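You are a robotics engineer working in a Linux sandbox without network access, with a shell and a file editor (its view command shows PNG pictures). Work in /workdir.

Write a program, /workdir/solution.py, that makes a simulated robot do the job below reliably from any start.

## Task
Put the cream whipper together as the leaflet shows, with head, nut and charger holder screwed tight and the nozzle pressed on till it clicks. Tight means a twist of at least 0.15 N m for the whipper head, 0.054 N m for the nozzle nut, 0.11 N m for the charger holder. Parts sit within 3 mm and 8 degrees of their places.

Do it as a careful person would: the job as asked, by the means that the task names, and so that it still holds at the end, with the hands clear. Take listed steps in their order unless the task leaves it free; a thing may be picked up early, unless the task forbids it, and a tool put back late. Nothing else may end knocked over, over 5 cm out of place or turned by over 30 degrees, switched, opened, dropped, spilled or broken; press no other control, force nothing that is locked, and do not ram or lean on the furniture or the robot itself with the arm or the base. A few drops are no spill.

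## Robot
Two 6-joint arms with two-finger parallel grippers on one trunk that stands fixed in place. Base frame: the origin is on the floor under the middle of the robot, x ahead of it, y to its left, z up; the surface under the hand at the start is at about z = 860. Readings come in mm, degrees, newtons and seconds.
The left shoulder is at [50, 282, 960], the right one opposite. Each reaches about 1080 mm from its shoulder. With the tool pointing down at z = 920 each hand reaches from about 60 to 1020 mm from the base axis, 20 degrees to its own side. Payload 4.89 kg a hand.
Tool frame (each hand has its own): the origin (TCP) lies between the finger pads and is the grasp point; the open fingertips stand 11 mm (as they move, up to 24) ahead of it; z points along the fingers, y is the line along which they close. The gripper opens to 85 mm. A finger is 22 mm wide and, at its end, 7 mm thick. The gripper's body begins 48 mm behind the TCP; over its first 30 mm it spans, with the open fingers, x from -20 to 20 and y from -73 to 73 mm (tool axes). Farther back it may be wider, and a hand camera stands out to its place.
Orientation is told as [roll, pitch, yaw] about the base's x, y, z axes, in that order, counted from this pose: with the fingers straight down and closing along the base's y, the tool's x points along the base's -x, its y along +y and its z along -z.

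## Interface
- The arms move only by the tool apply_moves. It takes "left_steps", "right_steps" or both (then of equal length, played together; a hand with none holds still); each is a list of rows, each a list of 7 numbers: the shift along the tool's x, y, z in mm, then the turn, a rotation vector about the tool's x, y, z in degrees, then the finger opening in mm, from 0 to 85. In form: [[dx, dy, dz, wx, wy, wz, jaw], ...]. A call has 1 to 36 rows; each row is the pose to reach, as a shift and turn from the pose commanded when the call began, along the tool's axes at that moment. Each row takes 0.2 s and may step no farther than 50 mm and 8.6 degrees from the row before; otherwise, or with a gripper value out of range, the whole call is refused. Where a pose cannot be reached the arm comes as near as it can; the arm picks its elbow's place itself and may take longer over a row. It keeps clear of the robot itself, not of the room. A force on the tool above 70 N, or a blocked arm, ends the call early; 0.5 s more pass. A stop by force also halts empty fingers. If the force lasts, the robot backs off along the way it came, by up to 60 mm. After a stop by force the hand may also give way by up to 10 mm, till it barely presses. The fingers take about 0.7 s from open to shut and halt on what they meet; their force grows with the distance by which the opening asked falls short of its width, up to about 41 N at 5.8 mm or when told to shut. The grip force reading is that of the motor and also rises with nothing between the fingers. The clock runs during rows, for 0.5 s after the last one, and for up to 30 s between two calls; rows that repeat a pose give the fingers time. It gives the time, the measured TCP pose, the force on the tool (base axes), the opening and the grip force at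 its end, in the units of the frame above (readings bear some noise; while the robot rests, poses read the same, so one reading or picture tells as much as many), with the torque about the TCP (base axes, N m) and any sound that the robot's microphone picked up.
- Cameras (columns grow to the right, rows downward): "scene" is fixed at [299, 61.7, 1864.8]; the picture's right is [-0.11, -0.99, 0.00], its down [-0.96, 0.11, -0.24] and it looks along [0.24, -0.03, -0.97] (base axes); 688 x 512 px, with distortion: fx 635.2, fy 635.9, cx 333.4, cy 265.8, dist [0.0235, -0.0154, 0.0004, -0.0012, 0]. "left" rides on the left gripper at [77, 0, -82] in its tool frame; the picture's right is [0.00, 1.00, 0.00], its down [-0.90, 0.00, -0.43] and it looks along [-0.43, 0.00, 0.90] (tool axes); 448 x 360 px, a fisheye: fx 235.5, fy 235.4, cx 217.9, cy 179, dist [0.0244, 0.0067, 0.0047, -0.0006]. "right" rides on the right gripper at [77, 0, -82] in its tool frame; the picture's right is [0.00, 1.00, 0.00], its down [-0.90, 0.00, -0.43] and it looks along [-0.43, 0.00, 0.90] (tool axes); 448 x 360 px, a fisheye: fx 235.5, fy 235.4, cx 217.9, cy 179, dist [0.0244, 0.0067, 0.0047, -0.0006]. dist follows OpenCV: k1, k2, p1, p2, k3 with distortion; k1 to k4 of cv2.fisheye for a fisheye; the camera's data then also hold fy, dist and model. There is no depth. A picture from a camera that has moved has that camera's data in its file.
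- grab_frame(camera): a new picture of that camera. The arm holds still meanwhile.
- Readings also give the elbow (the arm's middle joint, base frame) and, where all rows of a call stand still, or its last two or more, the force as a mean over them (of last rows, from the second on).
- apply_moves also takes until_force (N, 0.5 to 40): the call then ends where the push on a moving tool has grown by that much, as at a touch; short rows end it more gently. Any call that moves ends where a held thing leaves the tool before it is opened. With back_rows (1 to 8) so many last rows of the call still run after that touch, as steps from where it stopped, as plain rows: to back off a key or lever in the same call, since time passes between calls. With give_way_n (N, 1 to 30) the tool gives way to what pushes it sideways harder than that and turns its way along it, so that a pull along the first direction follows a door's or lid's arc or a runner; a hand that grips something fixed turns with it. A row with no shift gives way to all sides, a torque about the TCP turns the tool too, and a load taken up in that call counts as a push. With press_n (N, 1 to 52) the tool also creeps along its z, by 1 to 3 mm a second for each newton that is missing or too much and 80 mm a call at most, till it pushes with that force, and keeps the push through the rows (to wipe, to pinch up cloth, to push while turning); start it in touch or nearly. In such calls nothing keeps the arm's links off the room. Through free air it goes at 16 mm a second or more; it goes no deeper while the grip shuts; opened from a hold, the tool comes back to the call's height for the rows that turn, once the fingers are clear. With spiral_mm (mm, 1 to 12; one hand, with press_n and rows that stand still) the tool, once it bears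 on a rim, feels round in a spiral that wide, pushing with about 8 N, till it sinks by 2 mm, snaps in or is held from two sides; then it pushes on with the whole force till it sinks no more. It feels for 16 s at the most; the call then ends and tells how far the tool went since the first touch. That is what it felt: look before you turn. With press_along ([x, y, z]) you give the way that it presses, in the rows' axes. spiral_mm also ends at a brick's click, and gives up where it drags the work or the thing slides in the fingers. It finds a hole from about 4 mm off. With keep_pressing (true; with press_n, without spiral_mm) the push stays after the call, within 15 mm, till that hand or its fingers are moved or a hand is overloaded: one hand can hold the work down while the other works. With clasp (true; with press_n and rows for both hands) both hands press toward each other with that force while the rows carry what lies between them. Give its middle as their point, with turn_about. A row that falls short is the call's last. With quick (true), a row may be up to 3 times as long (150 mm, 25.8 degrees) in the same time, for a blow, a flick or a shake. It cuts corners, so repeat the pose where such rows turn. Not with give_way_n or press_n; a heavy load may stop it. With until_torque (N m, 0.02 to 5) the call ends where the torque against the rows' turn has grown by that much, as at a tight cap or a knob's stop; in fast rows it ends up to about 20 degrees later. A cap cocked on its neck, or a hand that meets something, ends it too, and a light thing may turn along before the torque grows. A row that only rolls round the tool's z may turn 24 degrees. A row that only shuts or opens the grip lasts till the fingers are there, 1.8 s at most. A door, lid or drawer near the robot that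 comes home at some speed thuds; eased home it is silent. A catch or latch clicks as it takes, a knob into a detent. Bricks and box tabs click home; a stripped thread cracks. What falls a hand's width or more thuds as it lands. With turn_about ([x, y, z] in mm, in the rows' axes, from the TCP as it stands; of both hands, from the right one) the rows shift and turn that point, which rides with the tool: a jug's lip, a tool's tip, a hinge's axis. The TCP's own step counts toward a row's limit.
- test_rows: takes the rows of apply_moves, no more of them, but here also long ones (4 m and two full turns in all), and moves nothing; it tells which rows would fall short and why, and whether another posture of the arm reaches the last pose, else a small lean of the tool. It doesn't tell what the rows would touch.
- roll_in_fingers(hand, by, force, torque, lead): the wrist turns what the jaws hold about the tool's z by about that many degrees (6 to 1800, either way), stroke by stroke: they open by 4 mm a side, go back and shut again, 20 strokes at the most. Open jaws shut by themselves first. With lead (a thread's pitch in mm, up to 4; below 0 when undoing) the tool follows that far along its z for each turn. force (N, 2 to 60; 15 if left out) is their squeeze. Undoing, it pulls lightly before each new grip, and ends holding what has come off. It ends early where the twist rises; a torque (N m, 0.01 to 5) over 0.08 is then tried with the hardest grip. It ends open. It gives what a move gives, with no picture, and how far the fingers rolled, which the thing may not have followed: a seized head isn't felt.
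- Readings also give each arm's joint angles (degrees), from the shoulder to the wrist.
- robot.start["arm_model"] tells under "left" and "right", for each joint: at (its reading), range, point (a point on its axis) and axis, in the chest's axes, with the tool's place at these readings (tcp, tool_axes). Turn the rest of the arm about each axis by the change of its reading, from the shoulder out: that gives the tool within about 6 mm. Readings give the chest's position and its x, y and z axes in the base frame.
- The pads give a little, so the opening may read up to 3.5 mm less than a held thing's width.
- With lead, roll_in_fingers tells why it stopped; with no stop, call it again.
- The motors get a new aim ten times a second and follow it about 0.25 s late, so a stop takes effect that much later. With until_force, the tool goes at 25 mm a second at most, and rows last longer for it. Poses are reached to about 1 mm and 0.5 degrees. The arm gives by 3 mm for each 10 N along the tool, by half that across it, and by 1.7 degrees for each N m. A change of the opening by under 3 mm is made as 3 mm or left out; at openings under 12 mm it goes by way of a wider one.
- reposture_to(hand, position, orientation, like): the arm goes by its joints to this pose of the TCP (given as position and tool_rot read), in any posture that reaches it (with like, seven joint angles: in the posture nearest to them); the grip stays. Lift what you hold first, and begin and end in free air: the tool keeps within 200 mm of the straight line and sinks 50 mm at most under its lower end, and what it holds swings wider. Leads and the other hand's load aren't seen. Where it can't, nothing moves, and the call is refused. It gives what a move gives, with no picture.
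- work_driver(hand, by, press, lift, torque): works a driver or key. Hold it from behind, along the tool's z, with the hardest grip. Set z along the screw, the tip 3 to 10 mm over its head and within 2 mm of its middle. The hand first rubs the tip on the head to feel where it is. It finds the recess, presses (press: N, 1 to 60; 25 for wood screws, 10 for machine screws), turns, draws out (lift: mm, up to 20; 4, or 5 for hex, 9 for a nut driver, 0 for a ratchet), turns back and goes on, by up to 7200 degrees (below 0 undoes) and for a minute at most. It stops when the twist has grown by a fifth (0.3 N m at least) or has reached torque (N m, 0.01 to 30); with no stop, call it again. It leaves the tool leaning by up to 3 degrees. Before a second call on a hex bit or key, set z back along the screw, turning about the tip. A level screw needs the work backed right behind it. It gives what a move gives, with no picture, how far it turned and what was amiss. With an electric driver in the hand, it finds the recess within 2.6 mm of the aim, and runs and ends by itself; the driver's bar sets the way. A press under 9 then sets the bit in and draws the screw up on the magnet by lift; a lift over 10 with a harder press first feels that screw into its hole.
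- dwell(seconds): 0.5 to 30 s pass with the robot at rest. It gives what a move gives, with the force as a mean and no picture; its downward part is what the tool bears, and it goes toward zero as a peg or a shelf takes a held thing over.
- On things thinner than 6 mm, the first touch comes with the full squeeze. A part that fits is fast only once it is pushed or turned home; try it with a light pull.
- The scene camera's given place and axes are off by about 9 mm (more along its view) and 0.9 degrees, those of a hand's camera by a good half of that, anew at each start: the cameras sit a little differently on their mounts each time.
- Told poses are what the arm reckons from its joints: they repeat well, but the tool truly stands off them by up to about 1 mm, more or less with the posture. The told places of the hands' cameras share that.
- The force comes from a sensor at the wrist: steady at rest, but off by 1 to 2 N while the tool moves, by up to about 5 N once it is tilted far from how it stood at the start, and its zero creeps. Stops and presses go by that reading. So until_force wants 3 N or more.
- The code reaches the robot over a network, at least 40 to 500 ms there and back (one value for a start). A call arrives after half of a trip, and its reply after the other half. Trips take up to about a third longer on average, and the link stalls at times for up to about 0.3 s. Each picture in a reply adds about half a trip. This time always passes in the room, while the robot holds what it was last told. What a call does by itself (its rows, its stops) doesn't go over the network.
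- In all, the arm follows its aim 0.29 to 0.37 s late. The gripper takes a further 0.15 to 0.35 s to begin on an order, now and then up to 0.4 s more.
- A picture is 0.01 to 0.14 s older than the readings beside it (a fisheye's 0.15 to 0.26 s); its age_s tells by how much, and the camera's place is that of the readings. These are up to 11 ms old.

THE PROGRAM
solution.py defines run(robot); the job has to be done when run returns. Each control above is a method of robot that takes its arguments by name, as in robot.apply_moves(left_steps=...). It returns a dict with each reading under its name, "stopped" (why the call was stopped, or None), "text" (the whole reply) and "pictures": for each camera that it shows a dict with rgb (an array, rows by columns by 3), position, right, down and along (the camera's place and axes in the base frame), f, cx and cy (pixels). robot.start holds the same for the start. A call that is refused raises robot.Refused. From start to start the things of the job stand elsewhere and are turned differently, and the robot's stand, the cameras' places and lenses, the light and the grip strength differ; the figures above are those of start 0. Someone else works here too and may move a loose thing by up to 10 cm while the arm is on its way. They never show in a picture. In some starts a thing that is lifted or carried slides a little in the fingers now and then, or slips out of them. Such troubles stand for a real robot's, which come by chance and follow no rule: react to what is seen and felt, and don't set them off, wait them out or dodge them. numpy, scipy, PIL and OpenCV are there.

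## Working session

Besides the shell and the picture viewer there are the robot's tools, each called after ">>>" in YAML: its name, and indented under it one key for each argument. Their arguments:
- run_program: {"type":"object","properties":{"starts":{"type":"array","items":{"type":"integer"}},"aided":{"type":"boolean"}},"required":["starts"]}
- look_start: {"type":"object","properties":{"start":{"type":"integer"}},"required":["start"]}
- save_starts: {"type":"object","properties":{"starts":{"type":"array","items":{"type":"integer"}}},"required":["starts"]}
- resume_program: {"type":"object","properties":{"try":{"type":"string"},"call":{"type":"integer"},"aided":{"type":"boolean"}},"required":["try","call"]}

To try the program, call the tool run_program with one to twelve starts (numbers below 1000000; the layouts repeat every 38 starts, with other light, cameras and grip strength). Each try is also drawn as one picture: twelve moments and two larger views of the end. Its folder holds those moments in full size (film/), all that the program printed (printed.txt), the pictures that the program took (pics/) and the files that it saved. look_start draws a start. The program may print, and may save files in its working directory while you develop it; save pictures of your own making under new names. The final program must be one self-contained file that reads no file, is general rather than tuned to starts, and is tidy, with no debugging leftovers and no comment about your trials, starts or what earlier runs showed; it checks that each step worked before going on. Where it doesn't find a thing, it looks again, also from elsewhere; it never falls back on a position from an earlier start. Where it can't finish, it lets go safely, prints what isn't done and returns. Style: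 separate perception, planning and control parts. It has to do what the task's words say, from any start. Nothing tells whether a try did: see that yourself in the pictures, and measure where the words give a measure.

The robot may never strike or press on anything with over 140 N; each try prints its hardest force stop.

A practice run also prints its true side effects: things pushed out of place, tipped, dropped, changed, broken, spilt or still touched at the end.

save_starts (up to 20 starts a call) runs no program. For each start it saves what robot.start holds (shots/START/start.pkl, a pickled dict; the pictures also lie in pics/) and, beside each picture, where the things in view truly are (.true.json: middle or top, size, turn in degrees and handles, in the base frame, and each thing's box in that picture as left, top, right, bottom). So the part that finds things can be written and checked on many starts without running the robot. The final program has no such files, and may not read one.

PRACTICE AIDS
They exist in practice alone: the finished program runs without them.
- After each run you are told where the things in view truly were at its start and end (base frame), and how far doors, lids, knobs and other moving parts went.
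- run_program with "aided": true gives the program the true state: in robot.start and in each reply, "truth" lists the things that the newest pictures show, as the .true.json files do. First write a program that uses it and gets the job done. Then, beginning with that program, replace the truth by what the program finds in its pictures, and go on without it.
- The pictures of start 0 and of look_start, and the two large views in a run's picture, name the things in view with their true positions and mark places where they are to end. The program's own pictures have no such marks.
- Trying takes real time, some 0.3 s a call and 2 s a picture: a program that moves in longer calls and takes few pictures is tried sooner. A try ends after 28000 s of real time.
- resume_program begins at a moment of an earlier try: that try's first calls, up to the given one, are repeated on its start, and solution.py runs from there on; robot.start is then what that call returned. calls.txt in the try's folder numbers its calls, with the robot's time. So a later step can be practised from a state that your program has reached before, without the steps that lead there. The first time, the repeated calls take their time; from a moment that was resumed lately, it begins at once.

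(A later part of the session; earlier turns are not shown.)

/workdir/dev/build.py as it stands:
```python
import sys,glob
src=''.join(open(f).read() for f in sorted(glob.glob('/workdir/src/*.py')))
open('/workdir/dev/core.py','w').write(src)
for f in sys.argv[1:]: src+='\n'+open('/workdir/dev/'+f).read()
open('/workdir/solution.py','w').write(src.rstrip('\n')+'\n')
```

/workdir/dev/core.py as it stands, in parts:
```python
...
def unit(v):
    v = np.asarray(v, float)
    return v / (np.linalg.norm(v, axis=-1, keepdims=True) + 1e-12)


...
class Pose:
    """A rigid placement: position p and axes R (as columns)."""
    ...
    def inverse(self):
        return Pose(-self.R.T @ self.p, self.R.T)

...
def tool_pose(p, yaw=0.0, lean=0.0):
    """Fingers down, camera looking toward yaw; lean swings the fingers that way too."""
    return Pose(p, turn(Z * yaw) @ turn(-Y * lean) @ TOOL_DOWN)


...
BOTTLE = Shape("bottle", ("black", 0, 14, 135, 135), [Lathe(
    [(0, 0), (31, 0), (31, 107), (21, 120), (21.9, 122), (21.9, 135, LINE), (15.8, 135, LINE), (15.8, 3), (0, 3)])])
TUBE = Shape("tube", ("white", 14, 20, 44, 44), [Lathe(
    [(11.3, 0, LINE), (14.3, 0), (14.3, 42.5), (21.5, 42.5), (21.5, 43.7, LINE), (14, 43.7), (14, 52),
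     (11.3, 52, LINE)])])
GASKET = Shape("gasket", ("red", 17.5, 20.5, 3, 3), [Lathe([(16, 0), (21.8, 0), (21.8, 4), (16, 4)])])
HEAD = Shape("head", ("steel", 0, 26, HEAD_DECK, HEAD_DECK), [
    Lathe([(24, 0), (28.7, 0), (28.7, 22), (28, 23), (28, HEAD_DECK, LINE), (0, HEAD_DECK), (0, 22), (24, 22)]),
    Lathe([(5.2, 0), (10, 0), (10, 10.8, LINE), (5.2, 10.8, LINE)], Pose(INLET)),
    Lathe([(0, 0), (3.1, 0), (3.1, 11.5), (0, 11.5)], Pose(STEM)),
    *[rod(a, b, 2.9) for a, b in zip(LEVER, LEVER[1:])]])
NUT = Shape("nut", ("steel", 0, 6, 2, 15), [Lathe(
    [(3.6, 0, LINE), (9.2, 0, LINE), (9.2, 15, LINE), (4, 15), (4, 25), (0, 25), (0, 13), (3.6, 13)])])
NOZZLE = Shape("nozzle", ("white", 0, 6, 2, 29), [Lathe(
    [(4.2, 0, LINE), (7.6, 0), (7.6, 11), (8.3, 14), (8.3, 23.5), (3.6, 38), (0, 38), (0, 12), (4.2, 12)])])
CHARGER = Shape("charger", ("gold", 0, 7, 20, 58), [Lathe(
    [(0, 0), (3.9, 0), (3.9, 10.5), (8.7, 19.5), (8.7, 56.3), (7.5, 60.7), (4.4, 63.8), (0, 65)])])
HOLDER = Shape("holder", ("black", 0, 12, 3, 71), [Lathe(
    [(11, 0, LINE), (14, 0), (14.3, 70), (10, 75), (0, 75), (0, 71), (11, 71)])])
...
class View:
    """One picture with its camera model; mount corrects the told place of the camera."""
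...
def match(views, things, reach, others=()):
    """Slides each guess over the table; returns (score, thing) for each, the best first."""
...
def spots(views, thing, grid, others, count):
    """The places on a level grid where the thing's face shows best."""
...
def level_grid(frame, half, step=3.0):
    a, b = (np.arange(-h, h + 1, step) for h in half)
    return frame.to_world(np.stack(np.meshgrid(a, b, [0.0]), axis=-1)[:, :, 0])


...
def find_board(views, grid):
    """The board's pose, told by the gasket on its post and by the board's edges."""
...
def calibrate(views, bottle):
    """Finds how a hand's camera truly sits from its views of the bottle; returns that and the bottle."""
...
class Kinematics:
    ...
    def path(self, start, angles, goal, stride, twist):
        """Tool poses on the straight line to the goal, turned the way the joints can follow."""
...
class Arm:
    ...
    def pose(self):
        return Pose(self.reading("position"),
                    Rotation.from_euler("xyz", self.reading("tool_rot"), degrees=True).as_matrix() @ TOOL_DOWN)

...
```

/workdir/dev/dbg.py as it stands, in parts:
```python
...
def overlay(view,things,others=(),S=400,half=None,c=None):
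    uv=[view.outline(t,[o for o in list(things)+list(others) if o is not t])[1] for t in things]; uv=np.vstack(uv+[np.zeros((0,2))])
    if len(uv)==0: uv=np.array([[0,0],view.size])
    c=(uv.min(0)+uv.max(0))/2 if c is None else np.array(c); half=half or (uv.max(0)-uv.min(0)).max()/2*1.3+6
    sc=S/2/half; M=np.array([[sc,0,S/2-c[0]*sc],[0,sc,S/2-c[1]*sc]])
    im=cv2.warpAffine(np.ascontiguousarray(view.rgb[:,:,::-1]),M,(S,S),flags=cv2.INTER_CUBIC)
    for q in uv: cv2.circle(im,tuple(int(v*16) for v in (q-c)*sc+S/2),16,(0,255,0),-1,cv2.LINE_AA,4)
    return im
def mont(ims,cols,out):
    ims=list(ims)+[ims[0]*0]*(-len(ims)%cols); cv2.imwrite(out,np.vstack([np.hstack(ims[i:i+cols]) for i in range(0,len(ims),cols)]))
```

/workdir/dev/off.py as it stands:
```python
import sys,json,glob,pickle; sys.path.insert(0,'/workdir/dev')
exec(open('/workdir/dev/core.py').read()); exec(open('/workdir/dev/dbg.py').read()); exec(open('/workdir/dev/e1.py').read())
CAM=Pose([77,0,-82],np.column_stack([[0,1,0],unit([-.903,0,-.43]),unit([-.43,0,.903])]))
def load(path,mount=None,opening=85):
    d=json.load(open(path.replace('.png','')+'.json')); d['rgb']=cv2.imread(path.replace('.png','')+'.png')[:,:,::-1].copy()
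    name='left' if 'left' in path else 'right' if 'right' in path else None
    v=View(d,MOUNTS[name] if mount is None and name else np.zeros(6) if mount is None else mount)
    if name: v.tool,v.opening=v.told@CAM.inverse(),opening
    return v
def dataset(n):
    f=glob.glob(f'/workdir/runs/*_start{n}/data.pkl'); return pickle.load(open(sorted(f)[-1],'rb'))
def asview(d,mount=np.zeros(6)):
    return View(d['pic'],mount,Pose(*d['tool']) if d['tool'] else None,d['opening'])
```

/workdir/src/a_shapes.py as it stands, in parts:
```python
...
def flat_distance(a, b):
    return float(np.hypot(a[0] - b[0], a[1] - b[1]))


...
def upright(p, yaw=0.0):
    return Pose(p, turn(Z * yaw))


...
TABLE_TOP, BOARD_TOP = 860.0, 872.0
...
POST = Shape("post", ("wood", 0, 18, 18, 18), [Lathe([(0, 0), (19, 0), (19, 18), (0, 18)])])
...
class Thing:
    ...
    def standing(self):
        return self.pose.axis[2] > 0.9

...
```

```bash
cd /workdir && cat dev/e1.py dev/collect.py
```

```text
MOUNTS={'left':np.array([.79,-1.07,-9.1,-.41,.59,.31]),'right':np.array([2.35,-2.95,-3.55,.17,-.28,-.17])}
def over(a,goal,z=1090):
    a.move(*([a.aim.at_height(z)] if a.pose.p[2]<z-1 else []),goal.at_height(max(z,goal.p[2])),goal)
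def look(a,thing,top,yaws=(-45,45),others=(),fr=None,tag=None,base=None):
    vs=[]; b=bearing(thing.pose.p-a.kinematics.points[0]) if base is None else base
    for i,y in enumerate(yaws):
        g=tool_pose([*thing.middle[:2],top+35],b+y)
        over(a,g) if i==0 else a.move(g)
        vs.append(a.view())
    t,s,_=refine(vs,thing,fr or [slide(X,5),slide(Y,5),slide(Z,.5)],others)
    print('look',thing.shape.name,t.pose.p,round(t.pose.yaw,1),s); mont([overlay(v,[t],others) for v in vs],len(vs),f'{tag or thing.shape.name}.jpg')
    return t
def snap(a,name):
    cv2.imwrite(name+'.jpg',cv2.resize(a.view().rgb[110:330,110:330,::-1],None,fx=2,fy=2,interpolation=cv2.INTER_CUBIC))
def setup(robot):
    link=Link(robot); L,R=Arm(link,'left'),Arm(link,'right')
    for a in (L,R): a.mount=MOUNTS[a.name]; a.jaw=a.opening if a.opening<84 else 85
    return link,L,R
def park(a):
    s=1 if a.name=='left' else -1
    a.move(a.aim.at_height(max(1150,a.pose.p[2])),tool_pose([420,s*480,1180],0))
def lying(shape,c,az,z0=872):
    return Thing(shape,along(np.array([c[0],c[1],z0+shape.radius])-heading(az)*shape.height/2,heading(az)))
def look_lying(a,shape,c,yaws=(-45,45)):
    vs=[]; b=bearing(np.array([*c[:2],0])-a.kinematics.points[0])
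    for i,y in enumerate(yaws):
        g=tool_pose([*c[:2],872+2*shape.radius+40],b+y)
        over(a,g) if i==0 else a.move(g)
        vs.append(a.view())
    c=tr(a.link,shape.name)['centre']
    fr=[slide(X,5),slide(Y,5),slide(Z,.5),swing(Z,10)]
    fits=[refine(vs,lying(shape,c,az),fr,spans=(4,3,2)) for az in range(0,360,20)]
    fits.sort(key=lambda f:-f[1].mean()); t,s,_=refine(vs,fits[0][0],fr)
    print('lying',shape.name,t.middle,'az',round(bearing(t.pose.axis),1),s,[(round(bearing(f[0].pose.axis)),round(f[1].mean(),2)) for f in fits[:5]],c)
    mont([overlay(v,[t]) for v in vs],len(vs),f'{shape.name}_lying.jpg'); keep(a,vs,shape.name+'_lying')
    return t
def keep(a,vs,name):
    pickle.dump([dict(rgb=v.rgb,told=(v.told.p,v.told.R),tool=(v.tool.p,v.tool.R),opening=v.opening,focal=v.focal,centre=v.centre,dist=v.dist,arm=a.name) for v in vs],open(name+'.pkl','wb'))
def erect(a,t,spot,yaw,s0,low=1.2):
    w=2*t.shape.radius; s=t.pose.axis; a.set_jaw(w+12)
    g=tool_pose([0,0,0],bearing(-s),30); tipc=fingertip(w)
    c2=g.to_world([-11,0,tipc]); c1=g.to_world([11,0,tipc])
    p=t.pose.p+s*(s0-c2@s); p[2]=872+max(low,t.shape.radius-9)-c1[2]; g=g.shifted(p)
    a.move(a.aim.at_height(1000),g.at_height(1000),g.shifted(-g.axis*25),g); snap(a,'pk0'); a.set_jaw(0); show(a,'picked'); snap(a,'pk1')
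    rel=a.pose.inverse()@t.pose
    a.move(g.shifted(Z*100))
    h=tool_pose([0,0,0],yaw,-60); h=h.shifted(np.array([*spot,872+3])-(h@rel).p); print('axis',(h@rel).axis)
    a.move(h.shifted(Z*100),h.shifted(Z*15),h); show(a,'above'); snap(a,'pk2'); ptruth(a.link,t.shape.name)
    print(a.feel(h,-Z*7)); show(a,'down'); st=a.pose@rel; print(st.p)
    a.set_jaw(w+14); snap(a,'pk3'); ptruth(a.link,t.shape.name)
    a.move(a.aim.shifted(-a.aim.axis*40+Z*10),a.aim.shifted(-a.aim.axis*40+Z*100))
    return Thing(t.shape,upright([*st.p[:2],872]))
def spin(a,deg,rate=15):
    n=int(np.ceil(abs(deg)/rate)); return [a.aim@Pose(R=turn(Z*deg*k/n)) for k in range(1,n+1)]
def wound(a,p,j6=160):
    g=tool_pose(p,0); return tool_pose(p,j6-a.kinematics.solve(g)[5]*(1 if a.name=='left' else -1))
def grab(a,t,up,yaw,fr=None):
    w=2*t.shape.radius; a.set_jaw(w+14); g=tool_pose(t.pose.p+Z*(up+fingertip(w)),yaw)
    over(a,g.shifted(Z*(t.shape.height-up+8))); a.move(g); a.set_jaw(0); show(a,'grab')
    rel=Pose([0,0,0],np.eye(3)); rel=a.pose.inverse()@t.pose; rel.p[1]=0
    a.move(g.at_height(1150)); return rel
def run(robot):
    link=Link(robot); L,R=Arm(link,'left'),Arm(link,'right'); data=[]; T={}
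    def note():
        for t in link.readings.get('truth') or []: T[t['name']]=t
    def shot(a,tag):
        name=a.name if a else 'scene'
        pic=link.call('grab_frame',camera=name)['pictures'][name]; note()
        data.append(dict(tag=tag,arm=name,pic=pic,tool=a and (a.pose.p,a.pose.R),opening=a.opening if a else 0,truth={k:dict(v) for k,v in T.items()}))
    def home(a):
        s=1 if a.name=='left' else -1
        a.move(a.aim.at_height(max(1130,a.pose.p[2])),tool_pose([330,s*450,1200],0))
    def neutral(a,p):
        return a.kinematics.solve(tool_pose(p,0))[5]*(-1 if a.name=='left' else 1)
    def roll(a,yaw):
        d=bearing(-a.aim.R[:,0]); n=neutral(a,a.aim.p); d=wrap(d-n)-wrap(yaw-n)
        a.follow(spin(a,d,23))
    note()
    try:
        home(L); home(R); shot(None,'scene')
        b=T['dairy board']; board=upright([*b['centre'][:2],872],b['yaw']); bp=np.array(T['whipper bottle']['centre'])
        for a,s in ((L,-1),(R,1)):
            for i,al in enumerate((330,200,65)):
                g=tool_pose(board.to_world([s*al,0,203]),board.yaw+90)
                a.move(*([g.at_height(1130)] if i==0 else []),g); shot(a,'survey')
            p=[*bp[:2],1042]; n=neutral(a,p); g=tool_pose(p,n); a.move(g.at_height(1075),g)
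            for y in (0,-120,120):
                if y: roll(a,n+y)
                shot(a,'bottle')
            a.move(a.aim.at_height(1075))
            for k,nm in NAMES.items():
                t=T.get(nm)
                if k=='bottle' or t is None: continue
                c=np.array(t['centre'])
                if (board.to_local(c)[0]>0)!=(s>0): continue
                p=[*c[:2],t['foot_top_z'][1]+45]; n=board.yaw+90
                if flat_distance(c,bp)<150: p[2]=1045
                if flat_distance(c,T[NAMES['charger']]['centre'])<90: p[2]=max(p[2],965)
                g=tool_pose(p,n-50); a.move(a.aim.at_height(1075),g.at_height(1075),g); shot(a,k); roll(a,n+50); shot(a,k)
            home(a)
        shot(None,'scene2')
    finally:
        pickle.dump(data,open('data.pkl','wb')); print(len(data))
```

View /workdir/start0/pics/000_scene.png

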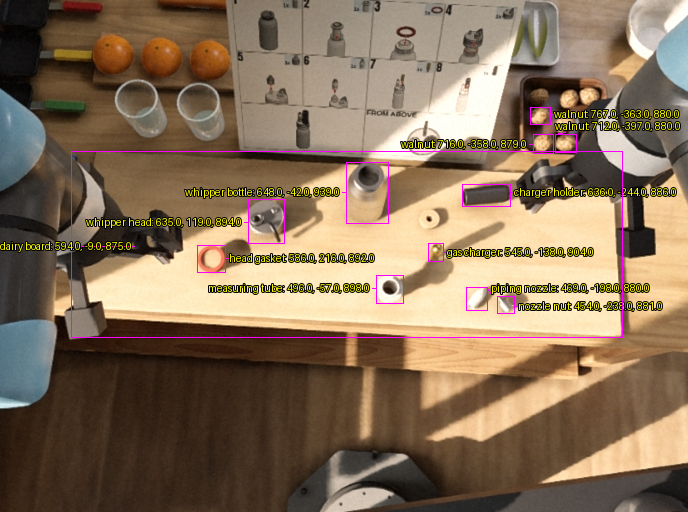

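```bash
cd /workdir && python3 dev/build.py && cat > dev/t2.py <<'E'
exec(open('/workdir/dev/off.py').read())
D=dataset(38)
print([(d['tag'],d['arm']) for d in D])
for k,v in D[-1]['truth'].items(): print(k,v)
ims=[d['pic']['rgb'][:,:,::-1] for d in D if d['tag'] in('survey','bottle')]
mont(ims,3,'dev/a.jpg')
print(D[1]['pic'].keys())
E
python3 dev/t2.py; ls shots/3 shots/3/pics; python3 -c "
import pickle
s=pickle.load(open('/workdir/shots/3/start.pkl','rb')); print(s.keys()); print(s['pictures'].keys()); print(s['text'][:1500])"
```

```text
[('scene', 'scene'), ('survey', 'left'), ('survey', 'left'), ('survey', 'left'), ('bottle', 'left'), ('bottle', 'left'), ('bottle', 'left'), ('gasket', 'left'), ('gasket', 'left'), ('head', 'left'), ('head', 'left'), ('survey', 'right'), ('survey', 'right'), ('survey', 'right'), ('bottle', 'right'), ('bottle', 'right'), ('bottle', 'right'), ('tube', 'right'), ('tube', 'right'), ('nut', 'right'), ('nut', 'right'), ('nozzle', 'right'), ('nozzle', 'right'), ('charger', 'right'), ('charger', 'right'), ('holder', 'right'), ('holder', 'right'), ('scene2', 'scene')]
whipper bottle {'name': 'whipper bottle', 'centre': [648.0, -42.0, 939.0], 'size': [62.0, 62.0, 135.0], 'yaw': -42.0, 'tilt': 0, 'foot_top_z': [872.0, 1007.0]}
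measuring tube {'name': 'measuring tube', 'centre': [496.0, -57.0, 898.0], 'size': [43.0, 43.0, 52.0], 'yaw': -6.0, 'tilt': 0, 'foot_top_z': [872.0, 924.0]}
head gasket {'name': 'head gasket', 'centre': [586.0, 216.0, 892.0], 'size': [44.0, 44.0, 4.0], 'yaw': -101.0, 'tilt': 0, 'foot_top_z': [890.0, 894.0]}
gas charger {'name': 'gas charger', 'centre': [545.0, -138.0, 904.0], 'size': [18.0, 17.0, 65.0], 'yaw': -82.0, 'tilt': 0, 'foot_top_z': [872.0, 937.0]}
whipper head {'name': 'whipper head', 'centre': [635.0, 119.0, 894.0], 'size': [58.0, 74.0, 44.0], 'yaw': 113.0, 'tilt': 0, 'foot_top_z': [872.0, 916.0]}
nozzle nut {'name': 'nozzle nut', 'centre': [454.0, -238.0, 881.0], 'size': [19.0, 19.0, 25.0], 'yaw': 27.0, 'tilt': 90, 'foot_top_z': [872.0, 891.0]}
piping nozzle {'name': 'piping nozzle', 'centre': [469.0, -198.0, 880.0], 'size': [16.0, 16.0, 38.0], 'yaw': 129.0, 'tilt': 90, 'foot_top_z': [872.0, 888.0]}
charger holder {'name': 'charger holder', 'centre': [636.0, -244.0, 886.0], 'size': [29.0, 29.0, 75.0], 'yaw': -3.0, 'tilt': 90, 'foot_top_z': [872.0, 901.0]}
dairy board {'name': 'dairy board', 'centre': [594.0, -9.0, 875.0], 'size': [880.0, 270.0, 30.0], 'yaw': -101.0, 'tilt': 0, 'foot_top_z': [860.0, 890.0]}
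walnut {'name': 'walnut', 'centre': [739.0, -442.0, 879.0], 'size': [37.0, 29.0, 29.0], 'yaw': 95.0, 'tilt': 37, 'foot_top_z': [858.0, 900.0]}
leaflet {'name': 'leaflet', 'centre': [834.0, -70.0, 993.0], 'size': [420.0, 193.0, 265.0], 'yaw': -101.0, 'tilt': 0, 'foot_top_z': [860.0, 1125.0]}
nut tray {'name': 'nut tray', 'centre': [757.0, -401.0, 875.0], 'size': [150.0, 150.0, 30.0], 'yaw': 79.0, 'tilt': 0, 'foot_top_z': [860.0, 890.0]}
juice glass {'name': 'juice glass', 'centre': [835.0, 205.0, 903.0], 'size': [68.0, 68.0, 85.0], 'yaw': 79.0, 'tilt': 0, 'foot_top_z': [860.0, 945.0]}
raclette cheese slice {'name': 'raclette cheese slice', 'centre': [710.0, 566.0, 868.0], 'corners': [[684.0, 604.0, 868.0], [672.0, 541.0, 868.0], [735.0, 528.0, 868.0], [748.0, 591.0, 868.0]], 'top_z': 872.0}
cheese plate {'name': 'cheese plate', 'centre': [673.0, 573.0, 864.0], 'size': [85.0, 170.0, 8.0], 'yaw': 79.0, 'tilt': 0, 'foot_top_z': [860.0, 868.0]}
raclette pan {'name': 'raclette pan', 'centre': [810.0, 517.0, 871.0], 'size': [85.0, 183.0, 22.0], 'yaw': -11.0, 'tilt': 0, 'foot_top_z': [860.0, 882.0], 'handles': [[799.0, 462.0, 876.0]]}
orange half {'name': 'orange half', 'centre': [949.0, 188.0, 892.0], 'size': [70.0, 70.0, 36.0], 'yaw': 79.0, 'tilt': 0, 'foot_top_z': [874.0, 910.0]}
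breakfast board {'name': 'breakfast board', 'centre': [963.0, 260.0, 867.0], 'size': [260.0, 100.0, 14.0], 'yaw': 79.0, 'tilt': 0, 'foot_top_z': [860.0, 874.0]}
dict_keys(['position', 'right', 'down', 'along', 'f', 'cx', 'cy', 'fy', 'dist', 'model', 'age_s', 'rgb'])
shots/3:
pics
start.pkl

shots/3/pics:
000_left.json
000_left.png
000_left.true.json
000_right.json
000_right.png
000_right.true.json
000_scene.json
000_scene.png
000_scene.true.json
dict_keys(['stopped', 'text', 'clock', 'left_position', 'left_tool_rot', 'left_ft_force', 'left_ft_torque', 'left_grip_width', 'left_grasp_force', 'left_joint angles', 'left_elbow', 'right_position', 'right_tool_rot', 'right_ft_force', 'right_ft_torque', 'right_grip_width', 'right_grasp_force', 'right_joint angles', 'right_elbow', 'chest position', 'chest axes', 'pictures', 'arm_model'])
dict_keys(['scene', 'right', 'left'])
clock: 0.0
left_position: [484.0, 282.4, 1209.7]
left_tool_rot: [0.0, 0.0, 0.0]
left_ft_force: [0.0, 0.0, 0.0]
left_ft_torque: [0.0, 0.0, 0.0]
left_grip_width: 85.1
left_grasp_force: 0.0
left_joint angles: [0.5, -8.2, 0.0, 87.7, 79.5, 90.0, 0.5]
left_elbow: [-0.0, 413.0, 1380.9]
right_position: [526.5, -191.8, 1200.9]
right_tool_rot: [0.0, 0.0, 0.0]
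right_ft_force: [0.0, 0.0, 0.0]
right_ft_torque: [0.0, 0.0, 0.0]
right_grip_width: 85.1
right_grasp_force: 0.0
right_joint angles: [11.1, 1.9, 0.0, 79.5, 81.4, 90.0, 11.1]
right_elbow: [73.0, -410.0, 1384.9]
chest position: [-0.0, -0.1, 960.2]
chest axes: [[1.0, -0.0002, 0.0], [0.0002, 1.0, 0.0], [0.0, 0.0, 1.0]]
```

View /workdir/dev/a.jpg

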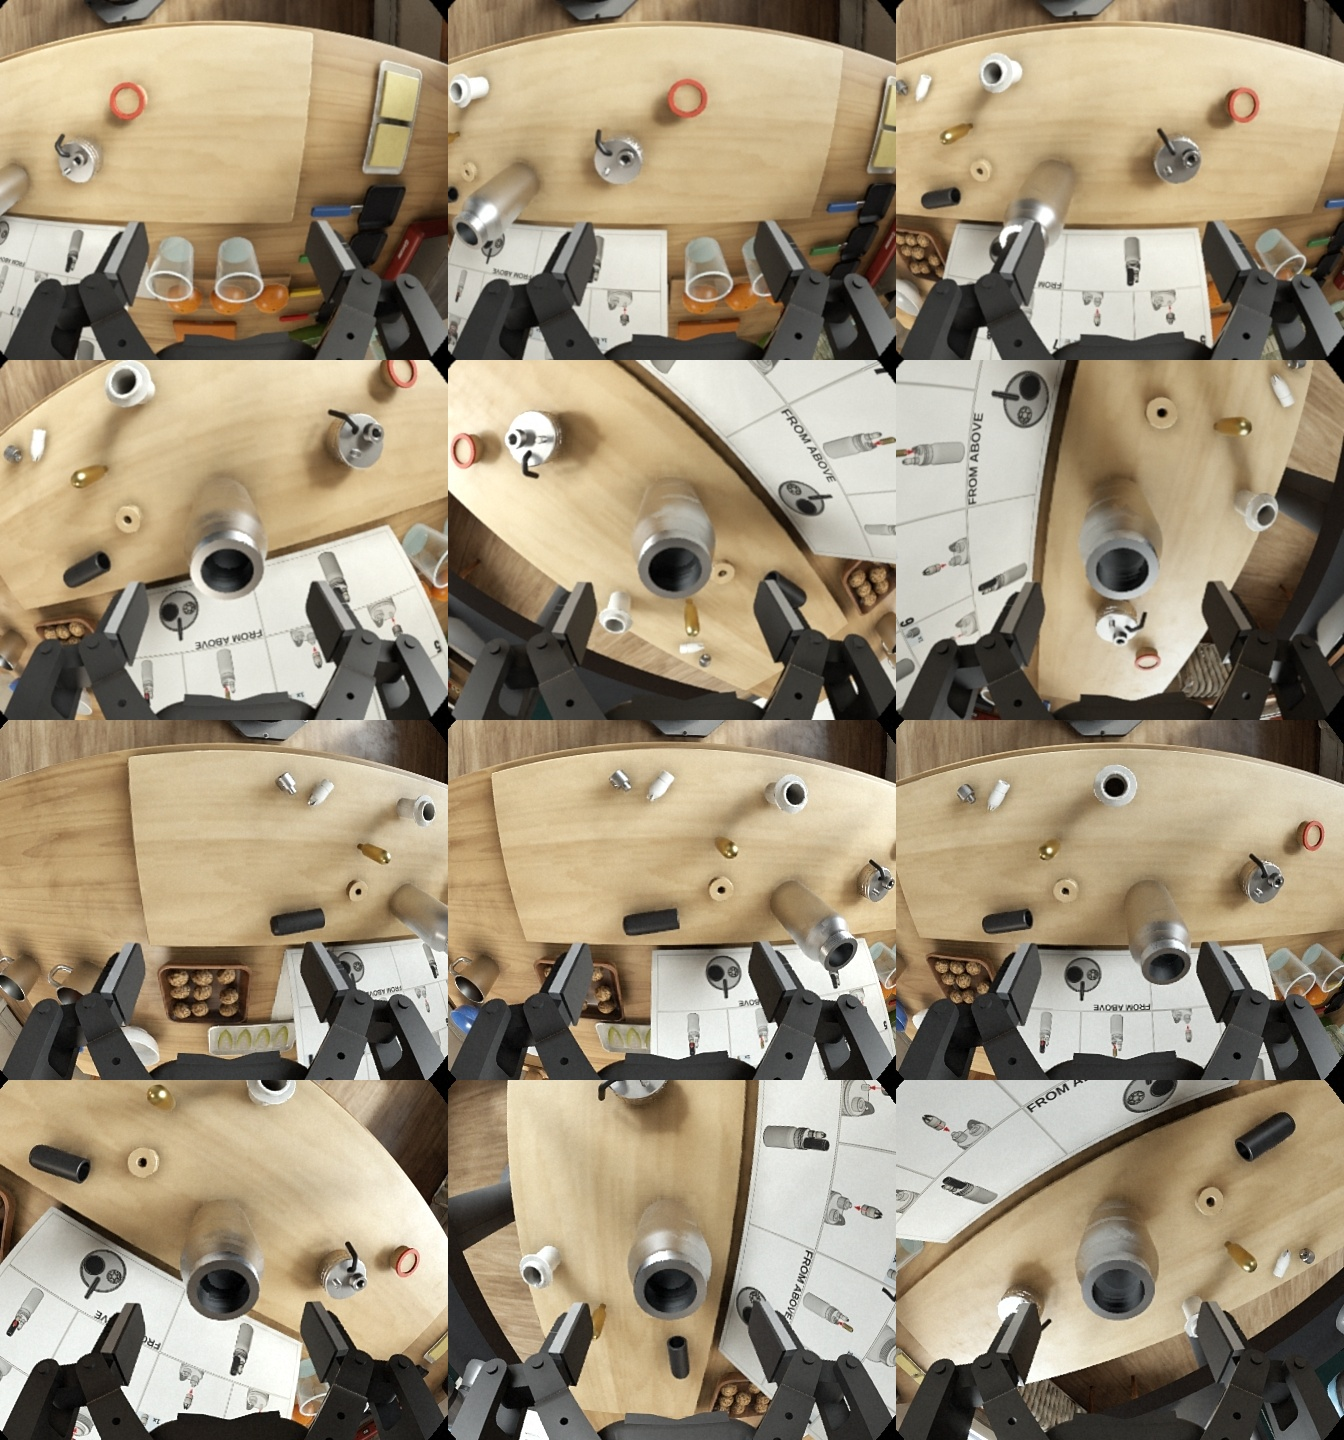

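```bash
cd /workdir && cat > dev/t2.py <<'E'
exec(open('/workdir/dev/off.py').read())
ims=[]
for n in range(20):
    s=pickle.load(open(f'shots/{n}/start.pkl','rb'))
    for h in('left','right'): ims.append(cv2.resize(s['pictures'][h]['rgb'][:,:,::-1],None,fx=.55,fy=.55,interpolation=cv2.INTER_AREA))
mont(ims,8,'dev/b.jpg')
E
python3 dev/t2.py
```

```text
(no output)
```

View /workdir/dev/b.jpg

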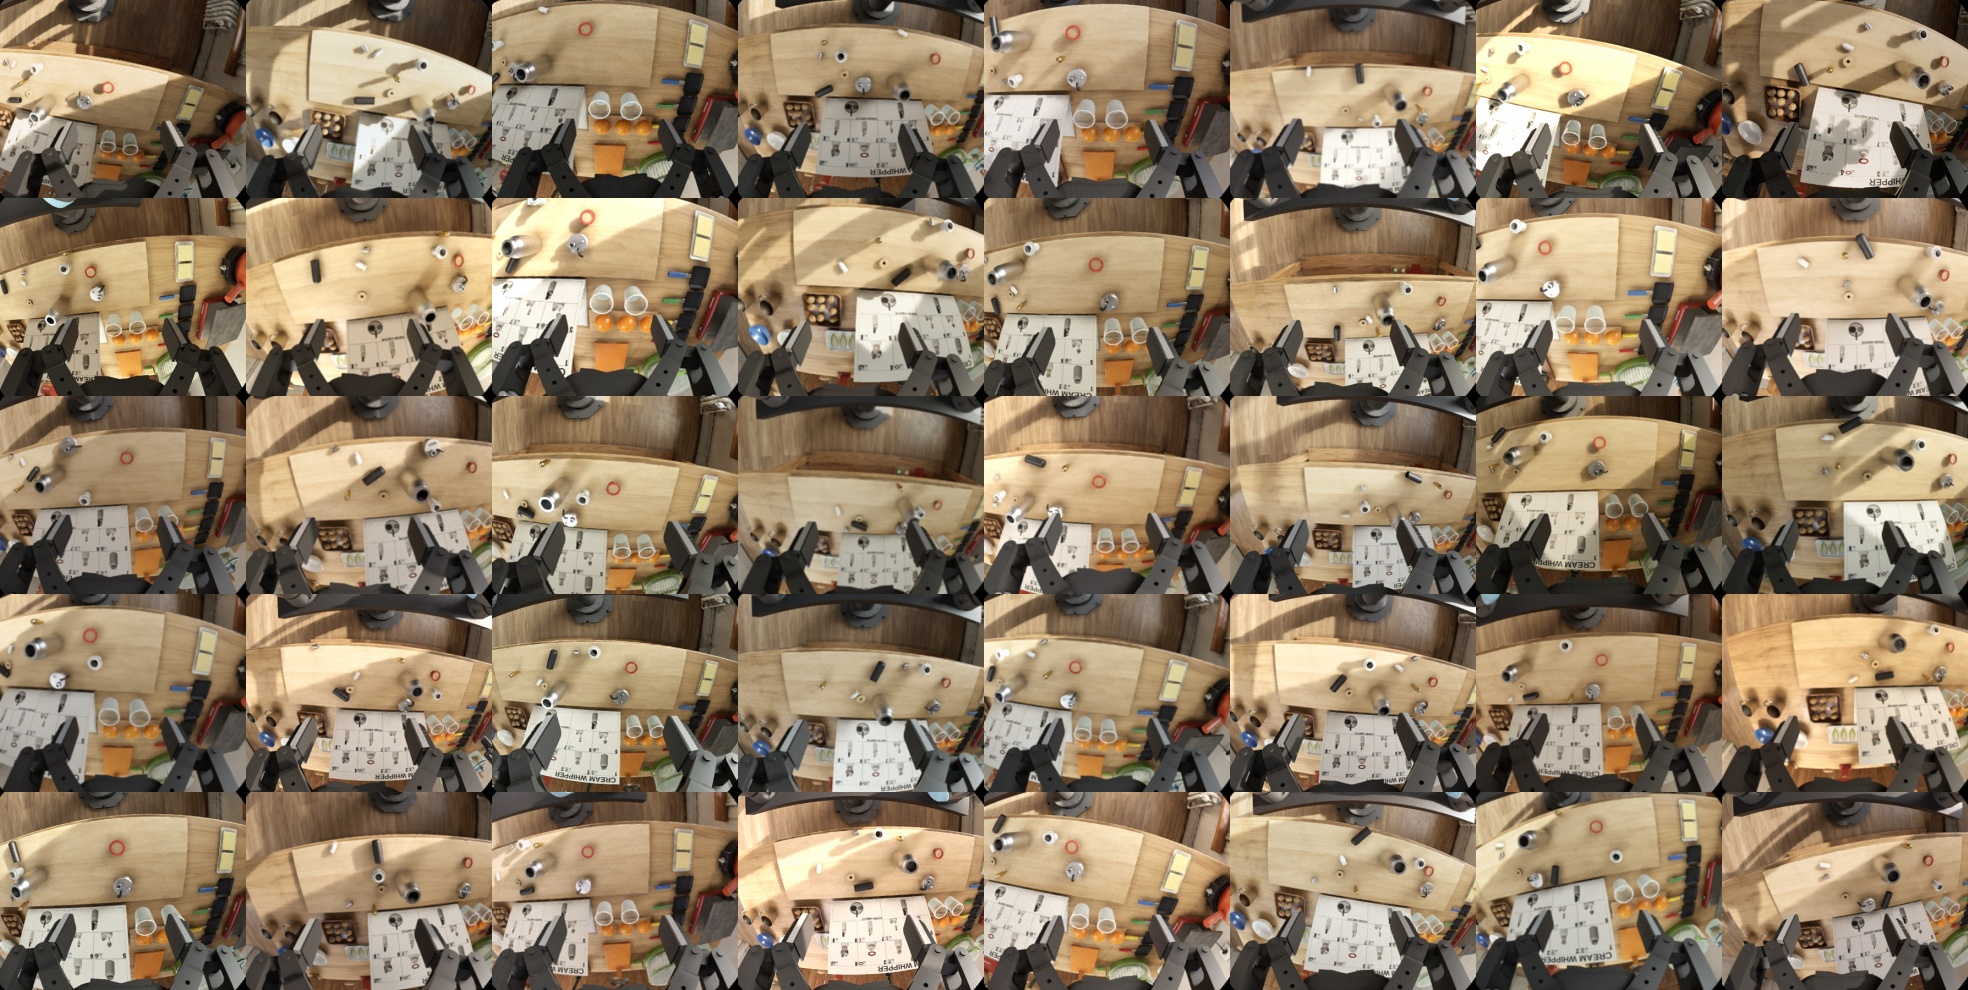

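```bash
cd /workdir && cat > dev/off.py <<'E'
import sys,json,glob,pickle,time; sys.path.insert(0,'/workdir/dev')
exec(open('/workdir/dev/core.py').read()); exec(open('/workdir/dev/dbg.py').read())
CAM=Pose([77,0,-82],np.column_stack([[0,1,0],unit([-.903,0,-.43]),unit([-.43,0,.903])]))
def load(path,mount=np.zeros(6),opening=85):
    d=json.load(open(path.replace('.png','')+'.json')); d['rgb']=cv2.imread(path.replace('.png','')+'.png')[:,:,::-1].copy()
    v=View(d,mount,None,opening); v.tool=v.told@CAM.inverse()
    return v
def dataset(n):
    f=glob.glob(f'/workdir/runs/*_start{n}/data.pkl'); return pickle.load(open(sorted(f)[-1],'rb'))
def asview(d,mount=np.zeros(6)):
    return View(d['pic'],mount,Pose(*d['tool']) if d['tool'] else None,d['opening'])
def startviews(n):
    s=pickle.load(open(f'/workdir/shots/{n}/start.pkl','rb'))
    return [View(s['pictures'][h],np.zeros(6),tool_pose(s[h+'_position']),85) for h in('left','right')]
def starttruth(n):
    T={}
    for f in glob.glob(f'/workdir/shots/{n}/pics/*.true.json'):
        d=json.load(open(f)); d=d if isinstance(d,list) else d.get('things') or list(d.values())[0]
        for t in d: T[t['name']]=t
    return T
SETS=[38,39,40,41,43,44,45,46,47]
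SHAPES={s.name:s for s in (BOTTLE,TUBE,GASKET,HEAD,NUT,NOZZLE,CHARGER,HOLDER)}
E
cat > dev/t2.py <<'E'
exec(open('/workdir/dev/off.py').read())
for n in range(20):
    vs=startviews(n); T=starttruth(n); b=T['dairy board']; t0=time.time()
    s,B=find_board(vs,level_grid(Pose([520,0,0]),(320,560)))
    print(n,round(s,2),B and (B.pose.p[:2]-b['centre'][:2],round(B.pose.yaw-b['yaw']-90,1)),round(time.time()-t0,1))
E
python3 dev/t2.py
```

```text
0 1.33 (array([ 1.98, -0.45]), 0.5) 0.2
1 1.32 (array([2.56, 2.64]), -0.2) 0.2Traceback (most recent call last):
  File "/workdir/dev/t2.py", line 3, in <module>
    vs=startviews(n); T=starttruth(n); b=T['dairy board']; t0=time.time()
                                         ~^^^^^^^^^^^^^^^
KeyError: 'dairy board'
```

```bash
cd /workdir && cat > dev/t2.py <<'E'
exec(open('/workdir/dev/off.py').read())
for n in range(20):
    vs=startviews(n); T=starttruth(n); b=T.get('dairy board'); t0=time.time()
    s,B=find_board(vs,level_grid(Pose([520,0,0]),(320,560)))
    if b is None: print(n,s,B.pose.p,B.pose.yaw,[k for k in T if 'board' in k]); continue
    print(n,round(s,2),B and (B.pose.p[:2]-b['centre'][:2],round(B.pose.yaw-b['yaw']-90,1)),round(time.time()-t0,1))
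E
python3 dev/t2.py
```

```text
0 1.33 (array([ 1.98, -0.45]), 0.5) 0.2
1 1.32 (array([2.56, 2.64]), -0.2) 0.2
2 1.4654139536136048 [544.05  87.13 872.  ] 0.0 ['breakfast board']
3 1.67 (array([-0.93, -1.82]), -0.5) 0.2
4 1.43 (array([4.26, 0.43]), 0.2) 0.2
5 1.508273985660474 [429.52 -98.5  872.  ] -3.0000000000000004 ['breakfast board']
6 1.34 (array([ 2.88, -5.82]), -0.2) 0.2
7 1.48 (array([-4.41, -4.63]), 0.0) 0.2
8 1.52 (array([-4.73, -6.44]), 0.2) 0.3
9 1.32 (array([-1.56,  6.21]), 0.2) 0.2
10 1.4 (array([-2.34,  7.78]), -0.2) 0.2
11 0.0 None 0.0
12 1.67 (array([-1.79, -4.96]), 1.0) 0.2
13 1.15 (array([-8.58, -1.6 ]), 0.0) 0.2
14 1.29 (array([-7.53, -2.08]), 0.2) 0.2
15 1.48 (array([0.1 , 2.68]), 0.2) 0.2
16 1.7 (array([-1.07, -0.22]), -0.5) 0.2
17 1.72 (array([-5.46,  2.96]), -0.2) 0.2
18 1.45 (array([-2.26, -3.21]), 0.5) 0.2
19 1.35 (array([ 4.29, -2.51]), 0.2) 0.2
```

```bash
cd /workdir && cat > dev/t2.py <<'E'
exec(open('/workdir/dev/off.py').read())
grid=level_grid(Pose([520,0,0]),(320,560))
for n in range(20):
    vs=startviews(n); T=starttruth(n); g=T['head gasket']['centre']
    out=[]
    for views in (vs,vs[:1],vs[1:]):
        r=[]
        for spot in spots(views, standing(GASKET, grid[0, 0], BOARD_TOP + POST.height), grid, (), 4):
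            score, gasket = match(views, [standing(GASKET, spot, BOARD_TOP + POST.height)], 8)[0]
            r.append(f"{score:.2f}{'*' if flat_distance(gasket.pose.p,g)<20 else ' '}")
        out.append(' '.join(r))
    print(n,' | '.join(out))
E
python3 dev/t2.py
```

```text
0 0.41* 0.05  0.01  0.05  | 0.47* 0.05  0.05  0.12  | 0.01  0.06  0.37* 0.18 
1 0.49* 0.11  0.07  0.10  | 0.71* 0.07  0.11  0.03  | 0.16  0.15  0.55* 0.01 
2 0.66* 0.10  0.11  0.07  | 0.72* 0.11  | 0.09  0.42* 0.11  0.07 
3 0.57* 0.11  0.08  0.09  | 0.58* 0.14  | 0.06  0.48* 0.11  0.09 
4 0.56* 0.10  | 0.60* | 0.55* 0.12  0.00 
5 0.16  0.63* 0.09  0.13  | 0.67* 0.13  0.15  0.09  | 0.16  0.36* 0.09  0.15 
6 0.13  0.63* | 0.70* | 0.27  0.51* 0.12 
7 0.62* 0.15  0.01  | 0.70* | 0.58* 0.15  0.01 
8 0.62* 0.04  0.14  0.04  | 0.67* 0.08  | 0.52* 0.03  0.09  0.35 
9 0.14  0.55* 0.05  0.08  | 0.68* | 0.30  0.06  0.39* 0.12 
10 0.58* 0.05  0.07  0.07  | 0.67* 0.12  0.10  | 0.12  0.37* 0.10  0.06 
11 0.23* 0.16  0.11  0.05  | 0.57* 0.14  | 0.43* 0.16  0.15  0.06 
12 0.67* 0.13  0.12  0.08  | 0.71* 0.12  0.13  0.05  | 0.55* 0.09  0.11  0.08 
13 0.43* 0.07  0.09  | 0.66* | 0.42* 0.14  0.03 
14 0.16  0.49* 0.16  0.04  | 0.66* 0.06  0.11  | 0.19  0.56* 0.16  0.04 
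15 0.15  0.52* 0.08  0.12  | 0.61* 0.12  0.10  0.10  | 0.15  0.44* 0.07  0.17 
16 0.64* 0.13  0.05  0.09  | 0.77* 0.11  0.06  0.14  | 0.44* 0.09  0.05  0.02 
17 0.60* 0.17  0.07  0.15  | 0.66* 0.09  0.08  0.10  | 0.59* 0.19  0.10  0.15 
18 0.52* 0.08  0.08  0.14  | 0.69* 0.13  0.13  0.04  | 0.54* 0.08  0.08  0.05 
19 0.48* 0.12  0.08  0.04  | 0.61* 0.42  | 0.61* 0.13  0.12  0.08 
```

```bash
cd /workdir && cat > dev/t2.py <<'E'
exec(open('/workdir/dev/off.py').read())
M={}
for n in SETS:
    D=dataset(n); T=D[-1]['truth']; b=T['dairy board']; board=upright([*b['centre'][:2],872],b['yaw']+90)
    grid=level_grid(board,(165,420)); c=T['whipper bottle']['centre']; M[n]={}
    for arm in('left','right'):
        vs=[asview(d) for d in D if d['tag']=='survey' and d['arm']==arm]; t0=time.time()
        r=[match(vs,[standing(BOTTLE,s,872)],10)[0] for s in spots(vs,standing(BOTTLE,grid[0,0],872),grid,(),5)]
        txt=' '.join(f"{s:.2f}{'*' if flat_distance(t.pose.p,c)<20 else ' '}" for s,t in r)
        bt=max(r,key=lambda x:x[0])[1]; e0=bt.pose.p[:2]-c[:2]
        if np.hypot(*e0)>20: bt=standing(BOTTLE,np.add(c,5),872)
        vs=[asview(d) for d in D if d['tag']=='bottle' and d['arm']==arm]
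        mount,bt,sh=calibrate(vs,bt); M[n][arm]=mount
        print(n,arm[0],txt,e0,'|',mount,bt.pose.p[:2]-c[:2],sh,round(time.time()-t0,1))
pickle.dump(M,open('dev/mounts.pkl','wb'))
E
python3 dev/t2.py
```

```text
38 l 0.61* 0.22  0.23  0.20  0.24  [0.67 5.82] | [-4.72  0.35 -2.73  0.08  0.09  0.12] [-0.12  0.14] [0.57 0.59 0.62] 0.2
38 r 0.63* 0.26  0.29  0.00  0.25  [0.89 0.94] | [-2.72 -0.7  -3.62  0.26  0.36  0.21] [-0.06  0.54] [0.58 0.61 0.62] 0.2
39 l 0.55* 0.22  0.30  0.21  0.20  [ 4.51 -2.34] | [-0.44 -1.8   2.05  0.38  0.31  0.15] [-0.14 -0.1 ] [0.69 0.56 0.66] 0.2
39 r 0.49* 0.24  0.00  0.15  0.25  [0.69 7.39] | [-1.66  0.61  6.29  0.13  0.02  0.03] [0.12 0.27] [0.64 0.59 0.57] 0.2
40 l 0.62* 0.21  0.25  0.13  0.00  [ 1.47 -1.14] | [ 2.05  0.08 -4.57 -0.34 -0.22 -0.15] [0.6  0.45] [0.58 0.55 0.57] 0.2
40 r 0.57* 0.00  0.13  0.22  0.16  [  6.38 -10.3 ] | [ 7.07 -2.69 -4.06  0.39  0.71  0.24] [0.82 0.2 ] [0.55 0.54 0.59] 0.2
41 l 0.55* 0.19  0.31  0.22  0.18  [-0.47  1.39] | [-2.89 -1.52  3.6  -0.5   0.04  0.1 ] [-0.44 -0.22] [0.56 0.56 0.57] 0.2
41 r 0.67* 0.11  0.00  0.23  0.20  [ 3.03 -4.88] | [ 7.62 -3.11  0.68 -0.19 -0.21 -0.24] [ 0.14 -0.36] [0.64 0.66 0.57] 0.2
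43 l 0.48  0.23  0.38  0.26  0.32  [166.25 320.54] | [ 3.98  6.38 -6.8  -0.33 -0.16 -0.12] [-0.67  0.09] [0.58 0.5  0.53] 0.2
43 r 0.61* 0.19  0.16  0.00  0.30  [-4.67 -3.52] | [ 4.42  1.88  2.63 -0.26  0.15 -0.02] [-0.44  0.38] [0.57 0.67 0.48] 0.2
44 l 0.35  0.45* 0.29  0.23  0.12  [ -0.37 -17.79] | [ 3.11 -3.25  1.97 -0.63  0.26  0.09] [-0.38  0.5 ] [0.21 0.3  0.32] 0.2
44 r 0.55* 0.27  0.21  0.13  0.00  [-5.55 -2.01] | [ 1.68 -1.74  7.28 -0.66  0.3   0.12] [-0.7   0.18] [0.39 0.41 0.42] 0.2
45 l 0.55* 0.20  0.32  0.25  0.18  [4.36 3.72] | [-3.15 -3.34  2.31  0.53  0.03  0.03] [-0.53  0.8 ] [0.6  0.55 0.54] 0.2
45 r 0.62* 0.25  0.00  0.08  0.13  [4.56 1.  ] | [-0.9  -3.87 -3.72 -0.06 -0.11 -0.04] [0.24 0.22] [0.55 0.6  0.43] 0.2
46 l 0.20  0.56* 0.28  0.15  0.13  [ 0.95 -1.36] | [ 3.03  0.77 -4.58  0.02  0.36  0.12] [-0.27 -1.1 ] [0.32 0.22 0.25] 0.2
46 r 0.61* 0.24  0.16  0.00  0.22  [ 1.24 -1.12] | [-0.31 -1.59 -5.62 -0.2   0.07  0.04] [ 0.21 -0.77] [0.54 0.54 0.53] 0.2
47 l 0.66* 0.27  0.23  0.31  0.19  [ 0.67 -0.29] | [-0.73 -0.62 -0.63  0.01  0.31  0.13] [-0.01  0.03] [0.73 0.54 0.66] 0.2
47 r 0.64* 0.00  0.00  0.12  0.11  [-6.78  1.43] | [ 0.64  2.82  6.66 -0.09  0.14  0.07] [-0.22 -0.58] [0.56 0.58 0.56] 0.2
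```

```bash
cd /workdir && cat > dev/t2.py <<'E'
exec(open('/workdir/dev/off.py').read())
M=pickle.load(open('dev/mounts.pkl','rb')); ims=[]
for n,arm in((44,'left'),(44,'right'),(46,'left'),(45,'right')):
    D=dataset(n); T=D[-1]['truth']; c=T['whipper bottle']['centre']
    vs=[asview(d) for d in D if d['tag']=='bottle' and d['arm']==arm]
    mount,bt,sh=calibrate(vs,standing(BOTTLE,c,872))
    ims+=[overlay(v,[bt],S=380) for v in vs]
mont(ims,3,'dev/a.jpg')
E
python3 dev/t2.py
```

```text
(no output)
```

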